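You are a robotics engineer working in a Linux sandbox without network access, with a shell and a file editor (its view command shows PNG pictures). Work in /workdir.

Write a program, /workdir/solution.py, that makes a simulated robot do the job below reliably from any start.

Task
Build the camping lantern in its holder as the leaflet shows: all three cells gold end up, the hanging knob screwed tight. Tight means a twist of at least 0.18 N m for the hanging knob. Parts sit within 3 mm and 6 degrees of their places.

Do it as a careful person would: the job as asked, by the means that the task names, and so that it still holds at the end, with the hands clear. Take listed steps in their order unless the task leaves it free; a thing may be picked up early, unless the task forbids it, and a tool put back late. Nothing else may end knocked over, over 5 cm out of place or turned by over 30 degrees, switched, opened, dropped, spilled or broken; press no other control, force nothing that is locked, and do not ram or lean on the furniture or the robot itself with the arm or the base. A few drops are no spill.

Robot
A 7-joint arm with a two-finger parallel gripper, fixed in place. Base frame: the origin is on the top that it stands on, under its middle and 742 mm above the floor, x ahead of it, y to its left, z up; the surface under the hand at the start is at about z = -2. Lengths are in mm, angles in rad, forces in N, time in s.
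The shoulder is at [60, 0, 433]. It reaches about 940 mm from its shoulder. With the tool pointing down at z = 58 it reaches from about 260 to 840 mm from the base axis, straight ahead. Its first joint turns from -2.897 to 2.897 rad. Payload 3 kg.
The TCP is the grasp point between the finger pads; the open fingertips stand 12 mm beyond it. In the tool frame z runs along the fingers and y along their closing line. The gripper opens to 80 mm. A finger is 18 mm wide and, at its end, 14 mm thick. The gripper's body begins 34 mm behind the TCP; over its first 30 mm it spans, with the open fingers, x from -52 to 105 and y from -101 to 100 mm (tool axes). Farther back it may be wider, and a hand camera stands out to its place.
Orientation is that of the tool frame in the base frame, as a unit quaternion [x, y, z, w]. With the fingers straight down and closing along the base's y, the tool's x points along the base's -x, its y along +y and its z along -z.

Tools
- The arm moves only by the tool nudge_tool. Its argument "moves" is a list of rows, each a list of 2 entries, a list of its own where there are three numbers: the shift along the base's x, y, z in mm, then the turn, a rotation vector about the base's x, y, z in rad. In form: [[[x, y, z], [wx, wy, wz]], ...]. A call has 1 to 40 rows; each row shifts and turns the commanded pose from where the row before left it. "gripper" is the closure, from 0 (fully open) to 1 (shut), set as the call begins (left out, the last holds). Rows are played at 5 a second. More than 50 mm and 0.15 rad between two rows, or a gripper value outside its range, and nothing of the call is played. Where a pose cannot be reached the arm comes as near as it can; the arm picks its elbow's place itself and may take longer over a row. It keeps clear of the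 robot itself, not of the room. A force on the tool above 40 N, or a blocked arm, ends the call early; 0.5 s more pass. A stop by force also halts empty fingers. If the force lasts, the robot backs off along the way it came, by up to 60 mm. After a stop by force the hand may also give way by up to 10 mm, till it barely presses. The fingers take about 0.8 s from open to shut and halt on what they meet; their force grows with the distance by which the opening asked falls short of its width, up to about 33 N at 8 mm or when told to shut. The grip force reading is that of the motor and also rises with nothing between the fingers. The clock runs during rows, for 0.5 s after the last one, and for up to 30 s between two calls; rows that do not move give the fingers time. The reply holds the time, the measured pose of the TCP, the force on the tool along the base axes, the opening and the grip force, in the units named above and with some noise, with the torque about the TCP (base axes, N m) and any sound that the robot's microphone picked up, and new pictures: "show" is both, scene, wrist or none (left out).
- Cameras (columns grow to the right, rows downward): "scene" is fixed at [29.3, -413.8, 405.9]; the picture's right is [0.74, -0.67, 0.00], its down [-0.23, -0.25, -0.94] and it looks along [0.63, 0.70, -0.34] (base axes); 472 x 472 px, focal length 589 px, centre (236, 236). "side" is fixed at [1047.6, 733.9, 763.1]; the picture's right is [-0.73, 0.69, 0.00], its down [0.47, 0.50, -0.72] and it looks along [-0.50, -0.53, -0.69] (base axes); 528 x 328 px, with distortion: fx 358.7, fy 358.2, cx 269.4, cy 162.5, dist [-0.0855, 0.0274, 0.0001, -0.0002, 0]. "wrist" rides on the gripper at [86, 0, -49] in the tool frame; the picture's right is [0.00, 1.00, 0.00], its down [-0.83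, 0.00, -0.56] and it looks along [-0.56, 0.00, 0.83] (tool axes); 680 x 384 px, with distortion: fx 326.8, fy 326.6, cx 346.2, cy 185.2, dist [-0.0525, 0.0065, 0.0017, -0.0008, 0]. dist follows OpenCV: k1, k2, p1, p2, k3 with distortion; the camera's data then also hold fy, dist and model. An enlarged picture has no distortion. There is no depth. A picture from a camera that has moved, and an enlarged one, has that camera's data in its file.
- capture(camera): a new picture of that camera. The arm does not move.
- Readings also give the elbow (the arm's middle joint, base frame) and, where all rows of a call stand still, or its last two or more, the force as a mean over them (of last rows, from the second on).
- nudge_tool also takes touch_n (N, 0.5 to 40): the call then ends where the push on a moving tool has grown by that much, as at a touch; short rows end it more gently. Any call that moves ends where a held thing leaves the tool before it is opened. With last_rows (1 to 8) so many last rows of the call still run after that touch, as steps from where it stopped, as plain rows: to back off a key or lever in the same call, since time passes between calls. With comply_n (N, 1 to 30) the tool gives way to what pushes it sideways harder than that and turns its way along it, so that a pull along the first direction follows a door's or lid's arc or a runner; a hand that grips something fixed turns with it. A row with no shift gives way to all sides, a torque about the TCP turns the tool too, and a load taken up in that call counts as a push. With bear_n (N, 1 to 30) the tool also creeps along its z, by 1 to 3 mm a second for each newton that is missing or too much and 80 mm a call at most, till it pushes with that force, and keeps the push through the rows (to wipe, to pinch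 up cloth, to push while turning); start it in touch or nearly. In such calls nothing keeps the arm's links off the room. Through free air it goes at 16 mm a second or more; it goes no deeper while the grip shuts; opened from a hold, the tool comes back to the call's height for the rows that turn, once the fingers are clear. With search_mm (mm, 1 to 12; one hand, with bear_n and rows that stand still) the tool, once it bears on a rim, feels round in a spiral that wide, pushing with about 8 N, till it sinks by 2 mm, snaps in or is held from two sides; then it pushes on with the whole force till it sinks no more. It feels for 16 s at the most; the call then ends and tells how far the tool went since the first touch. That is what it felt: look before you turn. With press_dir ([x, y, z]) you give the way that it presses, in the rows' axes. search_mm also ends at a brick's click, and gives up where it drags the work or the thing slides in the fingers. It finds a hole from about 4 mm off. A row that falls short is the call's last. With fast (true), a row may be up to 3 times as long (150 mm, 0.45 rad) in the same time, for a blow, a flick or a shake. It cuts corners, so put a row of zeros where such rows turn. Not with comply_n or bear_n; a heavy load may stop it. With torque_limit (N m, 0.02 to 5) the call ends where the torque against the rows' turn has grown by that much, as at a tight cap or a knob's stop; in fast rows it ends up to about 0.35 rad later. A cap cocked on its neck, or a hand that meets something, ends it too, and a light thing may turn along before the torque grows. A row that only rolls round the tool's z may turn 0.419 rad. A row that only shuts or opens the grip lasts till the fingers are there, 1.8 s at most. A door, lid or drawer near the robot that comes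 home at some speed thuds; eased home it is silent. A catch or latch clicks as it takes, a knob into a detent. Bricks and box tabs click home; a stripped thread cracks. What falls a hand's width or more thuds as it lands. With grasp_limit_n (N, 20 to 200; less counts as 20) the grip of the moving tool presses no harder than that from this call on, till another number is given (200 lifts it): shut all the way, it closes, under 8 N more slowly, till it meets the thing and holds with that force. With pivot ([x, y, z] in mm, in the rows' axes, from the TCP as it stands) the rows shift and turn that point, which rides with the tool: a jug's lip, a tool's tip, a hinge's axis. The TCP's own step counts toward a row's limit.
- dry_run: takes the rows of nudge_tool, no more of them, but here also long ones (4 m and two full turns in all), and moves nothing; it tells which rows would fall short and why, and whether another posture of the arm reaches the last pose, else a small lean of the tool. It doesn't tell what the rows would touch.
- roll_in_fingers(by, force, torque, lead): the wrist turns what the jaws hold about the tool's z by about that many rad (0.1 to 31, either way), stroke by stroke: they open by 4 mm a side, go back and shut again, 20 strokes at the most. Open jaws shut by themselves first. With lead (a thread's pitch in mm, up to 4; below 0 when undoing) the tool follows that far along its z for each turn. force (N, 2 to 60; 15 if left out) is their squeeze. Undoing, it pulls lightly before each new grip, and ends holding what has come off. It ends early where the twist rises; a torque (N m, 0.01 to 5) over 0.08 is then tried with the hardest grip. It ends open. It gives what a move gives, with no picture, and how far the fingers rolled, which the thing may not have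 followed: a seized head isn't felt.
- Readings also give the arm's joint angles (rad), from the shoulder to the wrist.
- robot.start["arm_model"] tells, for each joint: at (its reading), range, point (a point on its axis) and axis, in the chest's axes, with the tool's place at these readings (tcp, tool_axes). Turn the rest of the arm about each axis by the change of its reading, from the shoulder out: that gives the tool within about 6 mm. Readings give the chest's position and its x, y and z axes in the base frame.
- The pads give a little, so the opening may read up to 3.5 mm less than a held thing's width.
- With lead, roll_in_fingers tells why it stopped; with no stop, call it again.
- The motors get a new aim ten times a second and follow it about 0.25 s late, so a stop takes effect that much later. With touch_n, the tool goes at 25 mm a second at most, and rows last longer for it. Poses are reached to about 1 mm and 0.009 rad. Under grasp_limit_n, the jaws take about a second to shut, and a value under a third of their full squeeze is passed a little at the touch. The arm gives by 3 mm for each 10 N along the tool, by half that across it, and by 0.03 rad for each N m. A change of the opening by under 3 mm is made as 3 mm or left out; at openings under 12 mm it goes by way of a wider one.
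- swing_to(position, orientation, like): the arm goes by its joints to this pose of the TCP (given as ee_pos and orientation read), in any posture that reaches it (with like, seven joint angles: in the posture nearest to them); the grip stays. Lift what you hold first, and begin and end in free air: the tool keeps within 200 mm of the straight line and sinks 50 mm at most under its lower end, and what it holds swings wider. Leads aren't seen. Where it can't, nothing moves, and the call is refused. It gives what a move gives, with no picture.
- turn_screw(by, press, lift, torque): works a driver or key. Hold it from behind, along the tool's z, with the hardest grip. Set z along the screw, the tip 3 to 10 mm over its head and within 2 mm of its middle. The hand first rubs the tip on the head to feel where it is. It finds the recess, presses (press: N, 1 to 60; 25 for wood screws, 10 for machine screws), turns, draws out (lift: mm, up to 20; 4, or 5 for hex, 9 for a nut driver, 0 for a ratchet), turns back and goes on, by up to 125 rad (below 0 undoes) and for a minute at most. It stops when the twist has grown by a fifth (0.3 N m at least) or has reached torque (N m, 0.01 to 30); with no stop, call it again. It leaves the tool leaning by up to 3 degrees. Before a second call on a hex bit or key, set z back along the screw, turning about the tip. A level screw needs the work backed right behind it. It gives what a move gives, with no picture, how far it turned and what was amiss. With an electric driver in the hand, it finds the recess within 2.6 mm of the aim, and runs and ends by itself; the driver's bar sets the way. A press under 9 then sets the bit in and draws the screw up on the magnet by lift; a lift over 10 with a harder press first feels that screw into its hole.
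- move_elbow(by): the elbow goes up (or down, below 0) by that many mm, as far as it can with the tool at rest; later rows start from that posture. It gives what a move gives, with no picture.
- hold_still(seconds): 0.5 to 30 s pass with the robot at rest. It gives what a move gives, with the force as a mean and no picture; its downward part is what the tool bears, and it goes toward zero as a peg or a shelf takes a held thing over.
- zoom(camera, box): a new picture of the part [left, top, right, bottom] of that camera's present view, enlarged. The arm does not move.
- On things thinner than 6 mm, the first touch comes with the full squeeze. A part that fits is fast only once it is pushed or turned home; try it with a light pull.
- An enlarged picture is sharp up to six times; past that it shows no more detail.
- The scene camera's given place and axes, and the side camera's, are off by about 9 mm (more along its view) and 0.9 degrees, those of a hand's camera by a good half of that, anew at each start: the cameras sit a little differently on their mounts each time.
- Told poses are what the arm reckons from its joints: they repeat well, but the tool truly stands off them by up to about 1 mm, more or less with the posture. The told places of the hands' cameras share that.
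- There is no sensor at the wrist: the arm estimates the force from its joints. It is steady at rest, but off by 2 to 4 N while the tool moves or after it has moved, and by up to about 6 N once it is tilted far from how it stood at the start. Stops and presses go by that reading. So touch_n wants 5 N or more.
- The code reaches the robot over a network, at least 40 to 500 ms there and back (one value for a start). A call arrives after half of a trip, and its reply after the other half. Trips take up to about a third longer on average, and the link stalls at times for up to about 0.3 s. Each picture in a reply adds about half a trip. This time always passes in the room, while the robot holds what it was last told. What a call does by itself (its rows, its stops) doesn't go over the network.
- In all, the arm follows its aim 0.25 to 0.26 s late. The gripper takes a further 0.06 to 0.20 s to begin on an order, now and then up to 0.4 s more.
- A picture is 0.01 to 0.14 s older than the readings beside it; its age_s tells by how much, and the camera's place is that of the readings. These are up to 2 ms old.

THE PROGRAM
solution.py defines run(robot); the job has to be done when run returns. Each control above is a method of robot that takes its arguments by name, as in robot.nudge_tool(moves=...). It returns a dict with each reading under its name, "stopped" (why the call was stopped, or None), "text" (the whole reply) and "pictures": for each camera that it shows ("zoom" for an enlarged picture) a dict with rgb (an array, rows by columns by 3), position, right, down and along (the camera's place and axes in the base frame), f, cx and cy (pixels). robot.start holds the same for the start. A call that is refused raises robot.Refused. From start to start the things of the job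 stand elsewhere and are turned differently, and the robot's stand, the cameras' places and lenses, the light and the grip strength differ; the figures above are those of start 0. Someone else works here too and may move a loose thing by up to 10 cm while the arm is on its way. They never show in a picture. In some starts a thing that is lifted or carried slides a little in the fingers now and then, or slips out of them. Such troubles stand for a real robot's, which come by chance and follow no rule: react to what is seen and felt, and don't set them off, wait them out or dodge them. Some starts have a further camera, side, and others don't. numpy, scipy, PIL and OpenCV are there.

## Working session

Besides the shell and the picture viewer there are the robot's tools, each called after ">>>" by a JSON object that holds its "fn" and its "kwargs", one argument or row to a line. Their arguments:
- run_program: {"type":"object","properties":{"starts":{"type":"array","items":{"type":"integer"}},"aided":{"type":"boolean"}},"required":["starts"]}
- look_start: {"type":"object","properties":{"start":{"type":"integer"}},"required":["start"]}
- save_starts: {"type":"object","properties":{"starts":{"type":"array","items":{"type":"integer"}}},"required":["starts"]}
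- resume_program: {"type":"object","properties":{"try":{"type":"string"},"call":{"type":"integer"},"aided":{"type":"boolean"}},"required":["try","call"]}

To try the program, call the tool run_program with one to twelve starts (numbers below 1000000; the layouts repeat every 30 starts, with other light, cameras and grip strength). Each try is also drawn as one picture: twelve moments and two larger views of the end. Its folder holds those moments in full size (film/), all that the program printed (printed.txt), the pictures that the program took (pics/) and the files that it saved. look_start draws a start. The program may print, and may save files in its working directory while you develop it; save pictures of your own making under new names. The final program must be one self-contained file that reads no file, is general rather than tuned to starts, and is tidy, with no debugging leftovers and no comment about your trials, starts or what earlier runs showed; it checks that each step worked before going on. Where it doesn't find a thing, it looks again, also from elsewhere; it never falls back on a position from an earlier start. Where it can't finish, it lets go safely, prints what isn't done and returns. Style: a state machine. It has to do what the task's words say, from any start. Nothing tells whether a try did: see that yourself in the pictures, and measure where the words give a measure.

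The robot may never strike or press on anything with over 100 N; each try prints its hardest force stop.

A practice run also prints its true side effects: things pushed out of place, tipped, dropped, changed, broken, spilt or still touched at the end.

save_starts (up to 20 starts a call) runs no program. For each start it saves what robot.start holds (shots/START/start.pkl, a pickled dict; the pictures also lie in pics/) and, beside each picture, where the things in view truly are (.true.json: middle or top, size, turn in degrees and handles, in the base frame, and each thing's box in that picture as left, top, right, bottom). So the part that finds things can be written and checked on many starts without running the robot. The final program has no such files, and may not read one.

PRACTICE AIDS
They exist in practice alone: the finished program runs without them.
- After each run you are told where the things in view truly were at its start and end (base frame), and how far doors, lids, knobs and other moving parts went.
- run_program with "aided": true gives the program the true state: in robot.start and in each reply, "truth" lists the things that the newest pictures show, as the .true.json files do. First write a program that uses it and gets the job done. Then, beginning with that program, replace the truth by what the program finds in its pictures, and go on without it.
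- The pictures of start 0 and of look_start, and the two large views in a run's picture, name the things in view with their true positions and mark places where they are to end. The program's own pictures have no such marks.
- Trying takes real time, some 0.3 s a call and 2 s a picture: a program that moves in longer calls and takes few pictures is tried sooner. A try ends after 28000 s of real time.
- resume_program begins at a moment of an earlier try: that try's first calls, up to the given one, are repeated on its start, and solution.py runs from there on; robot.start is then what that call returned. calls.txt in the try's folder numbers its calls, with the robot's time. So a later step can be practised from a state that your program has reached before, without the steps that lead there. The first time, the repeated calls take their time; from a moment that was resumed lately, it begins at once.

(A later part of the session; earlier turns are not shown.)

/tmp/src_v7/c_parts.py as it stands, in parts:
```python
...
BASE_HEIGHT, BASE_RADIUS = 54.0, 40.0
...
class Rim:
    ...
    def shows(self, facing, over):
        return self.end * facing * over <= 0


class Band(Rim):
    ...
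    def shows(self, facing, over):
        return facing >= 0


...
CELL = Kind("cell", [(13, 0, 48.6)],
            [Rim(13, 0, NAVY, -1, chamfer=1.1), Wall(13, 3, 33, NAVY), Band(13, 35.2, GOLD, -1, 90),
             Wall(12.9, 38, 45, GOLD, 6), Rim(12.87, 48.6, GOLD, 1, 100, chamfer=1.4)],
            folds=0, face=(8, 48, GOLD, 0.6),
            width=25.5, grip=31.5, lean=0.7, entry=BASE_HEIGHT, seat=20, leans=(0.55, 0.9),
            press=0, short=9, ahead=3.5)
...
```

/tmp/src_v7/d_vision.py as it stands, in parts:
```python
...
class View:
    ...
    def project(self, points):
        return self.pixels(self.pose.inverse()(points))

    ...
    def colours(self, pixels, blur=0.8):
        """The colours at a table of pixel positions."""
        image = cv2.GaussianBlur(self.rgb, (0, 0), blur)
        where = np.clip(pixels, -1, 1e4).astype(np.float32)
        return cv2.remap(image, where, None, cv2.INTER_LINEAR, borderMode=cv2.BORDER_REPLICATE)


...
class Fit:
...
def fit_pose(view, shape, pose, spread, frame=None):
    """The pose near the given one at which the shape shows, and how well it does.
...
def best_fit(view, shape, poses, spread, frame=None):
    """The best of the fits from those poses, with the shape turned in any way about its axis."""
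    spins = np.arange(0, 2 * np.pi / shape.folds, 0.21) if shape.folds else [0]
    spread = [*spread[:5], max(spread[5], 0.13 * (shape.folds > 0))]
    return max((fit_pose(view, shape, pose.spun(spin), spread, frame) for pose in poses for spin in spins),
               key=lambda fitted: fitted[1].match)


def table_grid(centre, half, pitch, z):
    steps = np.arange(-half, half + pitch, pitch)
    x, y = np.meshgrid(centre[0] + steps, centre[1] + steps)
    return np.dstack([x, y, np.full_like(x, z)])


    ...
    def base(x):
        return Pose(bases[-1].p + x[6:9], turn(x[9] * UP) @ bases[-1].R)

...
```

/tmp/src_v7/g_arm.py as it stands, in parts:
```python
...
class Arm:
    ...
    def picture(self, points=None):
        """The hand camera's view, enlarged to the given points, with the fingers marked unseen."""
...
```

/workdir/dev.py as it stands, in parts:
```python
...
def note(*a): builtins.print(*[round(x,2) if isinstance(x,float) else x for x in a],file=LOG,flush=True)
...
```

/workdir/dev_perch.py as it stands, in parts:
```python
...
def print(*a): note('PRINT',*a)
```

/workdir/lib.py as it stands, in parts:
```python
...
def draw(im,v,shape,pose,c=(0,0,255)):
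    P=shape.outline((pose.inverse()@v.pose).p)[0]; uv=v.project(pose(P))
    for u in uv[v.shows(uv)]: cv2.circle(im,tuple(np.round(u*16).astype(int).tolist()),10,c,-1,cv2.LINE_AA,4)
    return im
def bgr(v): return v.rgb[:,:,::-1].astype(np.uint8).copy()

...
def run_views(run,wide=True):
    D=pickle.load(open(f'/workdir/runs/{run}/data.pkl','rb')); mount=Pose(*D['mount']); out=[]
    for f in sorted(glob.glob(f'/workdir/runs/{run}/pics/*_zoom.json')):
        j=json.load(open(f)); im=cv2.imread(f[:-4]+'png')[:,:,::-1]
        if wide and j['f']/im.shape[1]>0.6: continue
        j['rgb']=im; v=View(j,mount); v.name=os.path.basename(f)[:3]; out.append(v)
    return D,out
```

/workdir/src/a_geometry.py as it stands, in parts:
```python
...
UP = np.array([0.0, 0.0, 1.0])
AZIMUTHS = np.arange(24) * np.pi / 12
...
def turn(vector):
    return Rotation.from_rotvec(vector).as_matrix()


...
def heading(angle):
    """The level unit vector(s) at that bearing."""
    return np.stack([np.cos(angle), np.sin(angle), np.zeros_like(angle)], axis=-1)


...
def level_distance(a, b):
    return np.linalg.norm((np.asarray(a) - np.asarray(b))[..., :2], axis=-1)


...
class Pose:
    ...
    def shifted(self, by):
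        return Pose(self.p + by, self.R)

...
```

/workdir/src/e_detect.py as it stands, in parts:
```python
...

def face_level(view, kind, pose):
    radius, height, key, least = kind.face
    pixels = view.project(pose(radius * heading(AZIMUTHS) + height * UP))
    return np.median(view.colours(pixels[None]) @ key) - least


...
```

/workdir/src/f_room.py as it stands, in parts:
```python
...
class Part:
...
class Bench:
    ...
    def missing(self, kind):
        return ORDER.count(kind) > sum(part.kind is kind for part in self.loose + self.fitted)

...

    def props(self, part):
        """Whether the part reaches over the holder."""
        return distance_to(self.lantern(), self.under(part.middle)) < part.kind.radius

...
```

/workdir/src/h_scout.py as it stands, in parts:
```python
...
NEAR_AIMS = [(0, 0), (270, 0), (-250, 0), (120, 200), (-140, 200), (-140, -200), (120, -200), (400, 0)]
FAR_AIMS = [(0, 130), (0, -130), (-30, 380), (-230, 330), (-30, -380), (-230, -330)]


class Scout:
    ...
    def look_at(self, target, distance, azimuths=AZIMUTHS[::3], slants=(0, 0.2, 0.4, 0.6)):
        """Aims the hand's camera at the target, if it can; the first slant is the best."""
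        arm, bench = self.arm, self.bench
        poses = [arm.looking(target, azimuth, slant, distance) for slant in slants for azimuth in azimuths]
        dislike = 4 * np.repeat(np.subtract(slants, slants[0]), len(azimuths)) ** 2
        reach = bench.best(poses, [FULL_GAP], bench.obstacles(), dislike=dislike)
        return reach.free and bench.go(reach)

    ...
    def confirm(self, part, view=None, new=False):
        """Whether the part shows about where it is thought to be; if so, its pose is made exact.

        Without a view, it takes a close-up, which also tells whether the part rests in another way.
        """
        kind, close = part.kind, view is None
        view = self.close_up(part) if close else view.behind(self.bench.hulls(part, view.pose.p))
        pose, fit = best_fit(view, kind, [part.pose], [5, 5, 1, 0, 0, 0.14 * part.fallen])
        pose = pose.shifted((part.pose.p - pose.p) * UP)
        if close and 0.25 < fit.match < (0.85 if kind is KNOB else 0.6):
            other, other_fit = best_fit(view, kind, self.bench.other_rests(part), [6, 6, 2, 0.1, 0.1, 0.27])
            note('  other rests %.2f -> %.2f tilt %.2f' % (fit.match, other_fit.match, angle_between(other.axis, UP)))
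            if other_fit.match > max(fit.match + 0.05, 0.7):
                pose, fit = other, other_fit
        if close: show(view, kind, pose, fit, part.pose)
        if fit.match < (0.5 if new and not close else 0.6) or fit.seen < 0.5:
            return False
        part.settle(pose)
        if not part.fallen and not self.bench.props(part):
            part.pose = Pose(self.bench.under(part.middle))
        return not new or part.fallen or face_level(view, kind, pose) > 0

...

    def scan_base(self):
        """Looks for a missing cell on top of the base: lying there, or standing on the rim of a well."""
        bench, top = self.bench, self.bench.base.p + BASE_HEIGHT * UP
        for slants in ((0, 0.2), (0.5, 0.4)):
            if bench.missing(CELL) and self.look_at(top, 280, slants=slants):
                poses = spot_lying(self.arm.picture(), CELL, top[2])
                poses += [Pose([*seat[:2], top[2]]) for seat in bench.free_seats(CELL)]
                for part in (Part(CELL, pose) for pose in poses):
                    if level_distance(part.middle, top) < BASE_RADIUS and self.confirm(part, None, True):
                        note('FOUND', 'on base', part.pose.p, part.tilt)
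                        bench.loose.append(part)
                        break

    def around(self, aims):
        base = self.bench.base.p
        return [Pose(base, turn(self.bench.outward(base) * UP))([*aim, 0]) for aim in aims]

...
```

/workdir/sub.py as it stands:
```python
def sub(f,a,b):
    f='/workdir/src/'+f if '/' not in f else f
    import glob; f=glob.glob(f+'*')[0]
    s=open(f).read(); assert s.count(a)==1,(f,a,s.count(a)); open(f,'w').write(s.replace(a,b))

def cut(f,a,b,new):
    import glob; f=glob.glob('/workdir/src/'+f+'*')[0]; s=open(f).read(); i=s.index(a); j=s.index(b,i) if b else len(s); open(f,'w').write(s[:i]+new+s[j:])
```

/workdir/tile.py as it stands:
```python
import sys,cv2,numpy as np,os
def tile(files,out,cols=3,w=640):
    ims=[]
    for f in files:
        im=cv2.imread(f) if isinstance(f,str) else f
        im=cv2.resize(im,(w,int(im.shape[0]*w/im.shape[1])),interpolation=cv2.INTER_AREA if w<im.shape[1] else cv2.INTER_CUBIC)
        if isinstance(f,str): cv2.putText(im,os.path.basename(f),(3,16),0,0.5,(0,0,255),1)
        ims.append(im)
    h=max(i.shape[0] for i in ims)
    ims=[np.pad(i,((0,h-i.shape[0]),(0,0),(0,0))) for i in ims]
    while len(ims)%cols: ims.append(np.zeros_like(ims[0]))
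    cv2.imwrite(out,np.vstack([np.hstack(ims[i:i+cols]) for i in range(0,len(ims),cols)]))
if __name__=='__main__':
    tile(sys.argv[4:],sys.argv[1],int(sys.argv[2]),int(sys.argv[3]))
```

View /tmp/o.jpg

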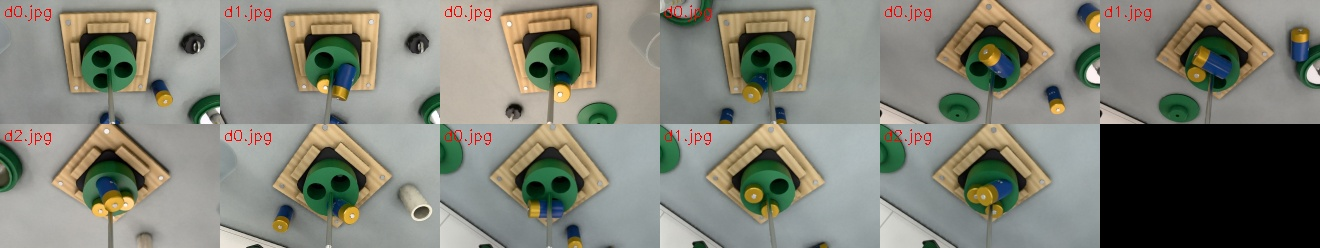

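```bash
cd /workdir; python3 - <<'EOF'
from sub import *
cut('h_','    def scan_base(self):','    def around(self','''    def scan_base(self):
        """Looks, from up to three sides, for a missing cell on top of the base."""
        bench, top = self.bench, self.bench.base.p + (BASE_HEIGHT + CELL.radius) * UP
        for azimuths in AZIMUTHS.reshape(3, -1):
            if bench.missing(CELL) and self.look_at(top, 260, azimuths[2:-2], (0.5, 0.3)):
                view = self.arm.picture(top + 80 * heading(AZIMUTHS))
                poses = spot_perched(view, top)
                parts = [Part(CELL, best_fit(view, CELL, poses, ANY_REST)[0])] if poses else []
                note('PERCHED', [(part.middle - bench.base.p, part.tilt) for part in parts])
                bench.loose += filter(self.confirm, filter(bench.is_perched, parts))

''')
sub('h_','''FAR_AIMS = [(0, 130), (0, -130), (-30, 380), (-230, 330), (-30, -380), (-230, -330)]
''','''FAR_AIMS = [(0, 130), (0, -130), (-30, 380), (-230, 330), (-30, -380), (-230, -330)]
ANY_REST = [6, 6, 6, 0.22, 0.22, 0.22]      # how far off the pose of a part may be that is not on the table
''')
sub('h_','''        pose, fit = best_fit(view, kind, [part.pose], [5, 5, 1, 0, 0, 0.14 * part.fallen])
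        pose = pose.shifted((part.pose.p - pose.p) * UP)
''','''        if close and self.bench.is_perched(part):
            pose, fit = fit_pose(view, kind, part.pose, np.multiply(ANY_REST, 0.6))
        else:
            pose, fit = best_fit(view, kind, [part.pose], [5, 5, 1, 0, 0, 0.14 * part.fallen])
            pose = pose.shifted((part.pose.p - pose.p) * UP)
''')
sub('f_','''    def props(self, part):''','''    def is_perched(self, part):
        """Whether it is a cell that rests on top of the base."""
        local = part.middle - self.base.p
        return part.kind is CELL and np.hypot(*local[:2]) < BASE_RADIUS and local[2] > BASE_HEIGHT

    def props(self, part):''')
sub('e_','''def face_level(''','''def spot_perched(view, top):
    """Poses at all tilts for a cell whose navy body shows over the base, near that point."""
    grid = table_grid(top, BASE_RADIUS, 1.0, top[2])
    _, green, blue = cv2.split(view.colours(view.project(grid)))
    navy = grid[(blue > 1.4 * green + 5) & (level_distance(grid, top) < BASE_RADIUS)]
    if len(navy) < 150:
        return []
    return [Pose(np.median(navy, axis=0), turn(azimuth * UP) @ turn([0, tilt, 0])) @ Pose(-15 * UP)
            for azimuth in AZIMUTHS[::2] for tilt in (0.2, 0.6, 1.0, 1.4, 1.8, 2.2)]


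def face_level(''')
EOF
cat > t_perch.py <<'EOF'
from lib import *
ims=[]
for run in sys.argv[1:]:
    D,V=run_views(run,False); base=Pose(*D['base']); top=base.p+67*UP; n=0; last=None
    print(run,[l.split(' ',2)[2].strip() for l in open(f'runs/{run}/log.txt') if l.startswith('DROPPED')][:1])
    for v in V:
        d=np.linalg.norm(v.pose.p-top)
        if 240<d<290 and v.shows(v.project(top+55*heading(AZIMUTHS))).mean()>.9 and n<5:
            poses=spot_perched(v,top); n+=1
            if not poses: print('  ',v.name,'none'); continue
            t=time.time(); pose,fit=best_fit(v,CELL,poses,ANY_REST); p2,f2=fit_pose(v,CELL,pose,np.multiply(ANY_REST,.6)); P=Part(CELL,p2)
            print('  ',v.name,'f%.0f'%v.f,(P.middle-base.p).round(),'tilt %.2f m %.2f %.2f  %.0fs'%(P.tilt,fit.match,f2.match,time.time()-t))
            im=draw(bgr(v),v,CELL,p2); c=v.project(top).astype(int); h=int(55*v.f/d); im=im[max(c[1]-h,0):c[1]+h,max(c[0]-h,0):c[0]+h]
            f='/tmp/p%s_%s.jpg'%(run[9:],v.name); cv2.imwrite(f,im); ims.append(f)
os.system('python3 tile.py /tmp/o.jpg 8 165 '+' '.join(ims))
EOF
python3 t_perch.py 039_start29 039_start2 039_start25 039_start19 039_start28 039_start3
```

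```text
039_start29 ['[[30.0, 204.0, 26.0], [-0.0, -22.0, 73.0], [-107.0, 16.0, 26.0]]']
   019 none
   121 f569 [ -2. -24.  69.] tilt 0.56 m 0.76 0.76  2s
   131 f304 [ -0. -23.  66.] tilt 0.57 m 0.90 0.90  2s
   145 f304 [ -0. -22.  68.] tilt 0.55 m 0.84 0.84  2s
   219 f304 [  0. -23.  66.] tilt 0.57 m 0.84 0.84  2s
039_start2 ['[[81.0, 146.0, 26.0], [224.0, 211.0, 26.0], [-2.0, -20.0, 78.0]]']
   022 none
   058 none
   063 none
   124 none
   134 none
039_start25 ['[[-18.0, 16.0, 72.0], [-131.0, 77.0, 26.0], [-128.0, -29.0, 26.0]]']
   017 none
   101 none
   113 none
   163 f550 [-22.  16.  67.] tilt 0.33 m 0.87 0.85  2s
   174 none
039_start19 ['[[-62.0, -95.0, 26.0], [-173.0, 2.0, 26.0], [-151.0, -12.0, 14.0]]']
   019 none
   124 none
   133 none
   147 none
   181 none
039_start28 ['[[-72.0, 137.0, 25.0], [-26.0, 7.0, 67.0], [86.0, 110.0, 25.0]]']
   058 none
   127 f580 [-26.   7.  66.] tilt 1.24 m 0.81 0.80  2s
   136 f304 [-25.   8.  55.] tilt 1.41 m 0.88 0.87  2s
   147 f304 [-26.   7.  68.] tilt 1.28 m 0.84 0.83  2s
   227 f304 [-25.   8.  57.] tilt 1.42 m 0.91 0.89  2s
039_start3 ['[[-18.0, -8.0, 66.0], [-39.0, -214.0, 13.0], [-46.0, -114.0, 25.0]]']
   021 none
   114 none
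   127 none
   161 none
   182 f567 [-19. -10.  64.] tilt 1.34 m 0.82 0.82  2s
```

```bash
cd /workdir; ls; ls src; wc -l src/*; cat final.sh build.sh; cat dev_perch.py; diff -r src /tmp/src_v7 | head -300
```

```text
__pycache__
build.sh
cmp.py
dev.py
dev_drop.py
dev_drop2.py
dev_perch.py
dev_truth.py
dev_x.py
e1.py
e2.py
e3.py
final.sh
geo.py
geo2.py
lib.py
mont.py
old_job.py
pics
runs
shots
slips.sh
solution.py
src
start0
story.sh
sub.py
summ.py
t1.py
t2.py
t_base.py
t_cal.py
t_cal2.py
t_det.py
t_det2.py
t_dim.py
t_dim2.py
t_edges.py
t_fallen.py
t_ik.py
t_knob.py
t_land.py
t_land2.py
t_mast.py
t_perch.py
t_plan.py
t_plate.py
t_roll.py
t_route.py
t_sens.py
t_story.py
t_wall.py
tile.py
x0.py
x_survey.py
a_geometry.py
b_kinematics.py
c_parts.py
d_vision.py
e_detect.py
f_room.py
g_arm.py
h_scout.py
i_job.py
   91 src/a_geometry.py
   98 src/b_kinematics.py
  192 src/c_parts.py
  223 src/d_vision.py
  119 src/e_detect.py
  399 src/f_room.py
  160 src/g_arm.py
  158 src/h_scout.py
  316 src/i_job.py
 1756 total
#!/bin/bash
cd /workdir; cat src/*.py | grep -vE '^\s*(note\(|show\(|if close: show\()' > solution.py; python3 -c "import solution" && wc -l solution.py
#!/bin/bash
cd /workdir; cat src/*.py "$@" > solution.py; python3 -m py_compile solution.py


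# ---- dev: lay each cell on top of the base, then let the program recover
_carry=Job.carry; _init=Job.__init__; _attempt=Job.attempt; _survey=Job.survey; DROPPED=set()
def init(job,robot):
    _init(job,robot); job.rng=np.random.default_rng(int(abs(robot.start['ee_pos'][0])*10+abs(robot.start['ee_pos'][1])*10)+SALT)
def carry(job):
    nxt=_carry(job); k=len(job.bench.fitted); arm=job.arm; r=job.rng; B=job.bench
    if k in DROPPED or nxt!=job.insert: return nxt
    DROPPED.add(k); out=unit((job.seat-B.base.p)*[1,1,0]); side=np.cross(UP,out)
    b=job.over(job.seat,34+r.uniform(3,14)).shifted(r.uniform(1,7)*out+r.uniform(-6,6)*side*(k==0))
    arm.feel(job.over(job.seat,48),8,4); arm.feel(b,8,3)
    c=(b@job.held)(24*UP); T=Pose(c,turn(r.uniform(-.3,.3)*out))@Pose(-c)
    arm.feel((T@b).shifted(3*UP),8,2)
    arm.set_gap(job.width+30); job.held=None; arm.move(arm.aim.shifted(40*UP)); arm.trail=[job.reach.via.shifted(50*UP)]; arm.withdraw(); arm.set_gap(80)
    job.scout.look_at(job.seat+48*UP,260,slants=(.6,.5,.4)); v=arm.picture(np.vstack(Part(BASE,B.base).hulls(35)[0])); cv2.imwrite('d%d.jpg'%k,v.rgb[:,:,::-1].astype(np.uint8))
    note('DROPPED',STATE['n'],[np.round(t['centre']-B.base.p).tolist() for t in STATE.get('last') or [] if 'cell' in t['name']])
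    return job.verify
def survey(job):
    if job.part:
        job.scout.scan_base()
        if not job.bench.missing(CELL): return job.choose
    return _survey(job)
def attempt(job,state):
    nxt=_attempt(job,state)
    lost=state.__name__=='survey' and job.bench.missing(CELL)
    return None if lost or len(job.bench.fitted)==3 else nxt
Job.carry=carry; Job.__init__=init; Job.attempt=attempt; Job.survey=survey
def print(*a): note('PRINT',*a)
diff -r src/e_detect.py /tmp/src_v7/e_detect.py
67,77d66
< def spot_perched(view, top):
<     """Poses at all tilts for a cell whose navy body shows over the base, near that point."""
<     grid = table_grid(top, BASE_RADIUS, 1.0, top[2])
<     _, green, blue = cv2.split(view.colours(view.project(grid)))
<     navy = grid[(blue > 1.4 * green + 5) & (level_distance(grid, top) < BASE_RADIUS)]
<     if len(navy) < 150:
<         return []
<     return [Pose(np.median(navy, axis=0), turn(azimuth * UP) @ turn([0, tilt, 0])) @ Pose(-15 * UP)
<             for azimuth in AZIMUTHS[::2] for tilt in (0.2, 0.6, 1.0, 1.4, 1.8, 2.2)]
< 
< 
diff -r src/f_room.py /tmp/src_v7/f_room.py
145c145
<             leans = (0.7, 0.5, 0.35, 0.18, 0, -0.18, -0.35, -0.5, -0.7, -0.85)
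---
>             leans = (0.5, 0.35, 0.18, 0, -0.18, -0.35, -0.5, -0.7, -0.85)
227d226
<         floor = self.table if before is None else np.vstack(before.hulls(0))[:, 2].min()
235c234
<         return hulls + [hull for thing in things for hull in thing.hulls() if hull[:, 2].max() > floor + 4]
---
>         return hulls + [hull for thing in things for hull in thing.hulls()]
248,252d246
<     def is_perched(self, part):
<         """Whether it is a cell that rests on top of the base."""
<         local = part.middle - self.base.p
<         return part.kind is CELL and np.hypot(*local[:2]) < BASE_RADIUS and local[2] > BASE_HEIGHT
< 
264c258
<     def best(self, poses, gaps, bodies, vias=None, dislike=0.0, ignored=None):
---
>     def best(self, poses, gap, bodies, vias=None, dislike=0.0, ignored=None):
268c262
<         hand = np.vstack([HAND, SIGHT] + [piece for gap in gaps for piece in finger_pieces(gap, 6)])
---
>         hand = np.vstack([HAND, SIGHT, *finger_pieces(gap, 6)])
342c336
<                 other = self.best(poses, [opening(width), width], bodies + self.fixtures(), vias, dislike, part)
---
>                 other = self.best(poses, opening(width), bodies + self.fixtures(), vias, dislike, part)
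357c351
<         return self.best(poses, [kind.width + 8], bodies + self.fixtures(), vias)
---
>         return self.best(poses, kind.width + 8, bodies + self.fixtures(), vias)
389c383
<                 reach = self.best(poses, [opening(self.arm.gap)], self.obstacles(), vias)
---
>                 reach = self.best(poses, opening(self.arm.gap), self.obstacles(), vias)
diff -r src/h_scout.py /tmp/src_v7/h_scout.py
10d9
< ANY_REST = [6, 6, 6, 0.22, 0.22, 0.22]      # how far off the pose of a part may be that is not on the table
25c24
<         reach = bench.best(poses, [FULL_GAP], bench.obstacles(), dislike=dislike)
---
>         reach = bench.best(poses, FULL_GAP, bench.obstacles(), dislike=dislike)
72,76c71,72
<         if close and self.bench.is_perched(part):
<             pose, fit = fit_pose(view, kind, part.pose, np.multiply(ANY_REST, 0.6))
<         else:
<             pose, fit = best_fit(view, kind, [part.pose], [5, 5, 1, 0, 0, 0.14 * part.fallen])
<             pose = pose.shifted((part.pose.p - pose.p) * UP)
---
>         pose, fit = best_fit(view, kind, [part.pose], [5, 5, 1, 0, 0, 0.14 * part.fallen])
>         pose = pose.shifted((part.pose.p - pose.p) * UP)
106,116d101
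< 
<     def scan_base(self):
<         """Looks, from up to three sides, for a missing cell on top of the base."""
<         bench, top = self.bench, self.bench.base.p + (BASE_HEIGHT + CELL.radius) * UP
<         for azimuths in AZIMUTHS.reshape(3, -1):
<             if bench.missing(CELL) and self.look_at(top, 260, azimuths[2:-2], (0.5, 0.3)):
<                 view = self.arm.picture(top + 80 * heading(AZIMUTHS))
<                 poses = spot_perched(view, top)
<                 parts = [Part(CELL, best_fit(view, CELL, poses, ANY_REST)[0])] if poses else []
<                 note('PERCHED', [(part.middle - bench.base.p, part.tilt) for part in parts])
<                 bench.loose += filter(self.confirm, filter(bench.is_perched, parts))
diff -r src/i_job.py /tmp/src_v7/i_job.py
108d107
<         scout.scan_base()
```

```bash
cd /workdir; cat src/h_scout.py src/e_detect.py
```

```text
# ---------------------------------------------------------------- looking for things

# Views of the base that tell the camera's mount: azimuth, slant, distance, and how far aside it aims.
HIGH_VIEWS = [(-np.pi / 2, 0.3, 300, 110), (0, 0.65, 380, 0), (0, 0.2, 270, 0),
              (np.pi / 2, 0.3, 300, -110), (np.pi, 0.55, 360, 0)]
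LOW_VIEWS = [(-0.9, 1.0, 290, 0), (0, 1.0, 290, 0), (0.9, 1.0, 290, 0)]
# Where a survey looks, outward and to the left of the holder: near it, and farther off.
NEAR_AIMS = [(0, 0), (270, 0), (-250, 0), (120, 200), (-140, 200), (-140, -200), (120, -200), (400, 0)]
FAR_AIMS = [(0, 130), (0, -130), (-30, 380), (-230, 330), (-30, -380), (-230, -330)]
ANY_REST = [6, 6, 6, 0.22, 0.22, 0.22]      # how far off the pose of a part may be that is not on the table


class Scout:
    """Finds things with the cameras and keeps the bench up to date."""

    def __init__(self, arm, bench):
        self.arm, self.bench = arm, bench
        self.sightings = []     # views of the base, each with the base's pose as it shows there

    def look_at(self, target, distance, azimuths=AZIMUTHS[::3], slants=(0, 0.2, 0.4, 0.6)):
        """Aims the hand's camera at the target, if it can; the first slant is the best."""
        arm, bench = self.arm, self.bench
        poses = [arm.looking(target, azimuth, slant, distance) for slant in slants for azimuth in azimuths]
        dislike = 4 * np.repeat(np.subtract(slants, slants[0]), len(azimuths)) ** 2
        reach = bench.best(poses, [FULL_GAP], bench.obstacles(), dislike=dislike)
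        return reach.free and bench.go(reach)

    def sight_base(self, place):
        """Whether the base stands near the place; if so, that is its first sighting."""
        place = spot_base(self.arm.picture()) if self.look_at(place, 430) else None
        if place is None:
            return False
        view = self.arm.picture(place + BASE_HEIGHT * UP + 80 * heading(AZIMUTHS))
        base, fit = best_fit(view, BASE, [Pose(place)], [16, 16, 20, 0, 0, 0])
        show(view, BASE, base, fit, Pose(place))
        if fit.match > 0.6:
            self.sightings = [(view, base)]
            self.arm.kinematics.confine(self.bench.outward(base.p))
        return fit.match > 0.6

    def calibrate(self, outlooks):
        """Measures the base and the camera's mount, from these further views and the earlier ones."""
        arm, (first, base) = self.arm, self.sightings[0]
        top, outward = base.p + BASE_HEIGHT * UP, self.bench.outward(base.p)
        for azimuth, slant, distance, aside in outlooks:
            target = top + aside * heading(outward + azimuth + np.pi / 2)
            if self.look_at(target, distance, outward + azimuth + np.array([0, -0.2, 0.2]), [slant]):
                view = arm.picture(top + 62 * heading(AZIMUTHS))
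                seen, fit = fit_pose(view, BASE, base, [16, 16, 16, 0, 0, 0.13])
                note('  calview', fit.match, seen.p)
                if fit.match > 0.5:
                    self.sightings.append((view, seen))
        mount, base, fit = calibrate(*zip(*self.sightings))
        note('CAL', fit.x[:3], fit.x[3:6] * 1000, base.p, fit.match)
        if len(self.sightings) < 4 or fit.match < 0.7:
            raise Trouble("the views of the base do not agree")
        first = copy(first)
        arm.mount, first.pose = mount, first.told @ mount
        self.bench.base = square_with_holder(first, base)

    def close_up(self, part, margin=12):
        view = self.arm.picture(np.vstack(part.hulls(margin)))
        return view.behind(self.bench.hulls(part, view.pose.p))

    def confirm(self, part, view=None, new=False):
        """Whether the part shows about where it is thought to be; if so, its pose is made exact.

        Without a view, it takes a close-up, which also tells whether the part rests in another way.
        """
        kind, close = part.kind, view is None
        view = self.close_up(part) if close else view.behind(self.bench.hulls(part, view.pose.p))
        if close and self.bench.is_perched(part):
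            pose, fit = fit_pose(view, kind, part.pose, np.multiply(ANY_REST, 0.6))
        else:
            pose, fit = best_fit(view, kind, [part.pose], [5, 5, 1, 0, 0, 0.14 * part.fallen])
            pose = pose.shifted((part.pose.p - pose.p) * UP)
        if close and 0.25 < fit.match < (0.85 if kind is KNOB else 0.6):
            other, other_fit = best_fit(view, kind, self.bench.other_rests(part), [6, 6, 2, 0.1, 0.1, 0.27])
            note('  other rests %.2f -> %.2f tilt %.2f' % (fit.match, other_fit.match, angle_between(other.axis, UP)))
            if other_fit.match > max(fit.match + 0.05, 0.7):
                pose, fit = other, other_fit
        if close: show(view, kind, pose, fit, part.pose)
        if fit.match < (0.5 if new and not close else 0.6) or fit.seen < 0.5:
            return False
        part.settle(pose)
        if not part.fallen and not self.bench.props(part):
            part.pose = Pose(self.bench.under(part.middle))
        return not new or part.fallen or face_level(view, kind, pose) > 0

    def scan(self, view, spot):
        """Checks the loose parts in the present view, and looks in it for the missing ones."""
        bench = self.bench
        for part in list(bench.loose):
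            outline = view.project(np.vstack(part.hulls()))
            visible = view.behind(bench.hulls(part, view.pose.p)).shows(outline).mean() > 0.9
            if visible and not self.confirm(part, view) and not self.confirm(part):
                note('GONE', part.kind.name, part.pose.p)
                bench.loose.remove(part)
        for spotter in spot:
            for kind in filter(bench.missing, dict.fromkeys(ORDER)):
                parts = [Part(kind, pose) for pose in spotter(view.behind(bench.hulls()), kind, bench.table)]
                for part in list(filter(bench.is_vacant, parts))[:8]:
                    if bench.missing(kind) and self.confirm(part, view, True) and self.confirm(part, None, True):
                        note('FOUND', kind.name, part.pose.p, part.tilt)
                        bench.loose.append(part)

    def scan_base(self):
        """Looks, from up to three sides, for a missing cell on top of the base."""
        bench, top = self.bench, self.bench.base.p + (BASE_HEIGHT + CELL.radius) * UP
        for azimuths in AZIMUTHS.reshape(3, -1):
            if bench.missing(CELL) and self.look_at(top, 260, azimuths[2:-2], (0.5, 0.3)):
                view = self.arm.picture(top + 80 * heading(AZIMUTHS))
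                poses = spot_perched(view, top)
                parts = [Part(CELL, best_fit(view, CELL, poses, ANY_REST)[0])] if poses else []
                note('PERCHED', [(part.middle - bench.base.p, part.tilt) for part in parts])
                bench.loose += filter(self.confirm, filter(bench.is_perched, parts))

    def around(self, aims):
        base = self.bench.base.p
        return [Pose(base, turn(self.bench.outward(base) * UP))([*aim, 0]) for aim in aims]

    def survey_views(self, places):
        """Wide views of these places on the table, each taken when it is asked for."""
        azimuths = self.bench.outward(self.bench.base.p) + AZIMUTHS[::12]
        for place in places:
            if self.look_at(place, 490, azimuths, (0, 0.15, -0.15, 0.3, -0.3, 0.5, -0.5)):
                yield self.arm.picture()

    def held_pose(self, kind, held):
        """A held part's pose in the tool frame, as the camera sees it now; None if it does not show."""
        view = self.arm.picture(np.vstack(Part(kind, self.arm.pose @ held).hulls(14)))
        tool = self.arm.pose
        pose, fit = best_fit(view, kind, [tool @ held], [1.5, 1.5, 1, 0, 0, 0], tool)
        note('  hold steady %.2f' % fit.match)
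        for slide, swings in ((6, [0]), (10, [0, -0.25, 0.25, -0.5, 0.5])):
            if fit.match < (0.92 if slide == 6 else 0.7):
                starts = [tool @ Pose(np.zeros(3), turn([0, swing, 0])) @ held for swing in swings]
                other, other_fit = best_fit(view, kind, starts, [slide, 2, slide, 0.03, 0.14, 0], tool)
                note('  hold slid %.2f' % other_fit.match)
                if other_fit.match > max(fit.match + 0.08, 0.75):
                    pose, fit = other, other_fit
        show(view, kind, pose, fit, tool @ held)
        return tool.inverse() @ pose if fit.match > 0.5 and fit.seen > 0.3 else None

    def height_over(self, kind, seat):
        """How far over its seat a part that was let go sits; None if it does not show there."""
        shape = CELL_HEAD if kind is CELL else kind
        for again in (False, True):
            if again:
                self.look_at(seat + kind.height * UP, 240, slants=(0.6, 0.5, 0.4))
            view = self.close_up(Part(kind, Pose(seat)))
            pose, fit = best_fit(view, shape, [Pose(seat + 3 * UP)], [1.5, 1.5, 8, 0, 0, 0])
            show(view, kind, pose, fit, Pose(seat))
            if fit.match > 0.4 and fit.seen > 0.4:
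                return pose.p[2] - seat[2]
        return None


MAP_PITCH = 2.0


def colour_falls(view, key, table, height):
    """The view as a map of the plane at that height: its places, and where the colour key falls."""
    eye = view.pose.p
    middle = eye + view.pose.axis * min((eye[2] - table) / max(-view.pose.axis[2], 0.1), 700)
    grid = table_grid(middle, min(1.1 * (eye[2] - table), 560), MAP_PITCH, table)
    pixels = view.project(grid + height * UP)
    level = cv2.GaussianBlur(view.colours(pixels) @ key, (0, 0), 0.8)
    fall = -4 * np.dstack(np.gradient(level)[::-1]) * view.shows(pixels)[..., None]
    return grid, (fall / (0.4 + np.linalg.norm(fall, axis=2, keepdims=True))).astype(np.float32)


def agreement(fall, kernel):
    return sum(cv2.filter2D(fall[..., axis], -1, kernel[..., axis]) for axis in (0, 1))


def summits(score, kind):
    """The rows and columns of the score's peaks, the highest first."""
    peaks = (score == ndimage.maximum_filter(score, int(2 * kind.radius / MAP_PITCH))) & (score > 0.15)
    return tuple(np.argwhere(peaks)[np.argsort(-score[peaks])].T)


def spot_standing(view, kind, table, tilt=0.0):
    """The poses on end at which the rims of that kind of part fit the view best, best first."""
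    pose = kind.lying(np.zeros(3), 0, tilt)
    rims = [edge for edge in kind.edges if isinstance(edge, Rim) and edge.radius > 10.5]
    around = table_grid([0, 0], MAP_PITCH * (kind.radius // MAP_PITCH + 3), MAP_PITCH, 0)
    score = 0.0
    for rim in rims:
        grid, fall = colour_falls(view, rim.key, table, pose(rim.z * UP)[2])
        counts = rim.shows(((view.pose.p - grid)[..., :2] * unit(fall)).sum(axis=2) - rim.radius, pose.axis[2])
        ring = np.exp(-((np.linalg.norm(around, axis=2, keepdims=True) - rim.radius) / MAP_PITCH) ** 2)
        score += agreement(fall * counts[..., None], ring * unit(around) / ring.sum())
    score /= sum(0.5 if rim.end else 1.0 for rim in rims)
    return [pose.shifted(place) for place in grid[summits(score, kind)]]


def spot_upturned(view, kind, table):
    return spot_standing(view, kind, table, np.pi) if kind is CELL else []


def spot_lying(view, kind, table):
    """The fallen poses at which the outline of that kind of part fits the view best, best first."""
    poses = [kind.lying(np.zeros(3), azimuth, tilt) for tilt in kind.falls for azimuth in np.arange(36) * np.pi / 18]
    if not poses:
        return []
    half = int((kind.radius + kind.height / 2) / MAP_PITCH) + 3
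    maps = {tuple(edge.key): colour_falls(view, edge.key, table, kind.radius) for edge in kind.edges}
    scores = []
    for pose in poses:
        points, along, out, keys = kind.outline(pose.inverse()(500 * UP))
        across = np.cross(along @ pose.R.T, UP)
        across *= np.sign((across * (out @ pose.R.T)).sum(axis=1, keepdims=True))
        columns, rows, _ = np.rint(pose(points) / MAP_PITCH + half).astype(int).T
        score = 0.0
        for key, (grid, fall) in maps.items():
            kernel = np.zeros((2 * half + 1, 2 * half + 1, 3))
            np.add.at(kernel, (rows, columns), across * (keys == key).all(axis=1, keepdims=True))
            score += agreement(fall, cv2.GaussianBlur(kernel, (0, 0), 0.7))
        scores.append(score / np.linalg.norm(across, axis=1).sum())
    peaks = summits(np.max(scores, axis=0), kind)
    return [poses[k].shifted(place) for k, place in zip(np.argmax(scores, axis=0)[peaks], grid[peaks])]


def spot_perched(view, top):
    """Poses at all tilts for a cell whose navy body shows over the base, near that point."""
    grid = table_grid(top, BASE_RADIUS, 1.0, top[2])
    _, green, blue = cv2.split(view.colours(view.project(grid)))
    navy = grid[(blue > 1.4 * green + 5) & (level_distance(grid, top) < BASE_RADIUS)]
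    if len(navy) < 150:
        return []
    return [Pose(np.median(navy, axis=0), turn(azimuth * UP) @ turn([0, tilt, 0])) @ Pose(-15 * UP)
            for azimuth in AZIMUTHS[::2] for tilt in (0.2, 0.6, 1.0, 1.4, 1.8, 2.2)]


def face_level(view, kind, pose):
    radius, height, key, least = kind.face
    pixels = view.project(pose(radius * heading(AZIMUTHS) + height * UP))
    return np.median(view.colours(pixels[None]) @ key) - least


LEAFLET_CORNERS = np.array([[-210, 45, 265], [-210, -96, 3], [210, -96, 3], [210, 45, 265.0]])


def spot_leaflet(views, base):
    """The pose of the leaflet, from its foot and side edges, or None. It faces the holder."""
    steps = np.linspace(0.03, 0.97, 24)[:, None]
    corners = zip(LEAFLET_CORNERS, LEAFLET_CORNERS[1:])
    edge = np.vstack([a + steps * (b - a) for a, b in corners])
    inward = np.repeat([[1, 0, 0], unit(LEAFLET_CORNERS[0] - LEAFLET_CORNERS[1]), [-1, 0, 0]], 24, axis=0)
    levels = [cv2.GaussianBlur(view.rgb @ IVORY, (0, 0), 1.0) for view in views]

    def support(tries, width):
        R = turn(tries[:, 2:] * UP).transpose(0, 2, 1)
        total = np.zeros((len(tries), len(edge)))
        for view, level in zip(views, levels):
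            pixels = [view.project((edge + side * width * inward + tries[:, None] * [1, 1, 0]) @ R + base)
                      for side in (1, -1)]
            inner, outer = (cv2.remap(level, np.clip(p, -1, 1e4).astype(np.float32), None, cv2.INTER_LINEAR)
                            for p in pixels)
            total += (np.clip(inner - outer, 0, 1) - 0.45) * view.shows(pixels[0]) * view.shows(pixels[1])
        return np.clip(total, -0.45, 0.55).mean(axis=1)

    pitch = np.array([30, 20, 0.1])
    ranges = np.arange(-8, 9), np.arange(9, 27), np.arange(63)
    tries = np.stack(np.meshgrid(*ranges), axis=-1).reshape(-1, 3) * pitch
    nearby = np.stack(np.meshgrid(*[np.arange(-2, 3)] * 3), axis=-1).reshape(-1, 3)
    for width in (22, 10, 5, 4):
        score = support(tries, width)
        best = tries[np.argsort(-score)[:12]]
        pitch = pitch / 2.5
        tries = (best[:, None] + nearby * pitch).reshape(-1, 3)
    if score.max() < 0.15:
        return None
    return Pose(base, turn(best[0, 2] * UP)) @ Pose(best[0] * [1, 1, 0])
```

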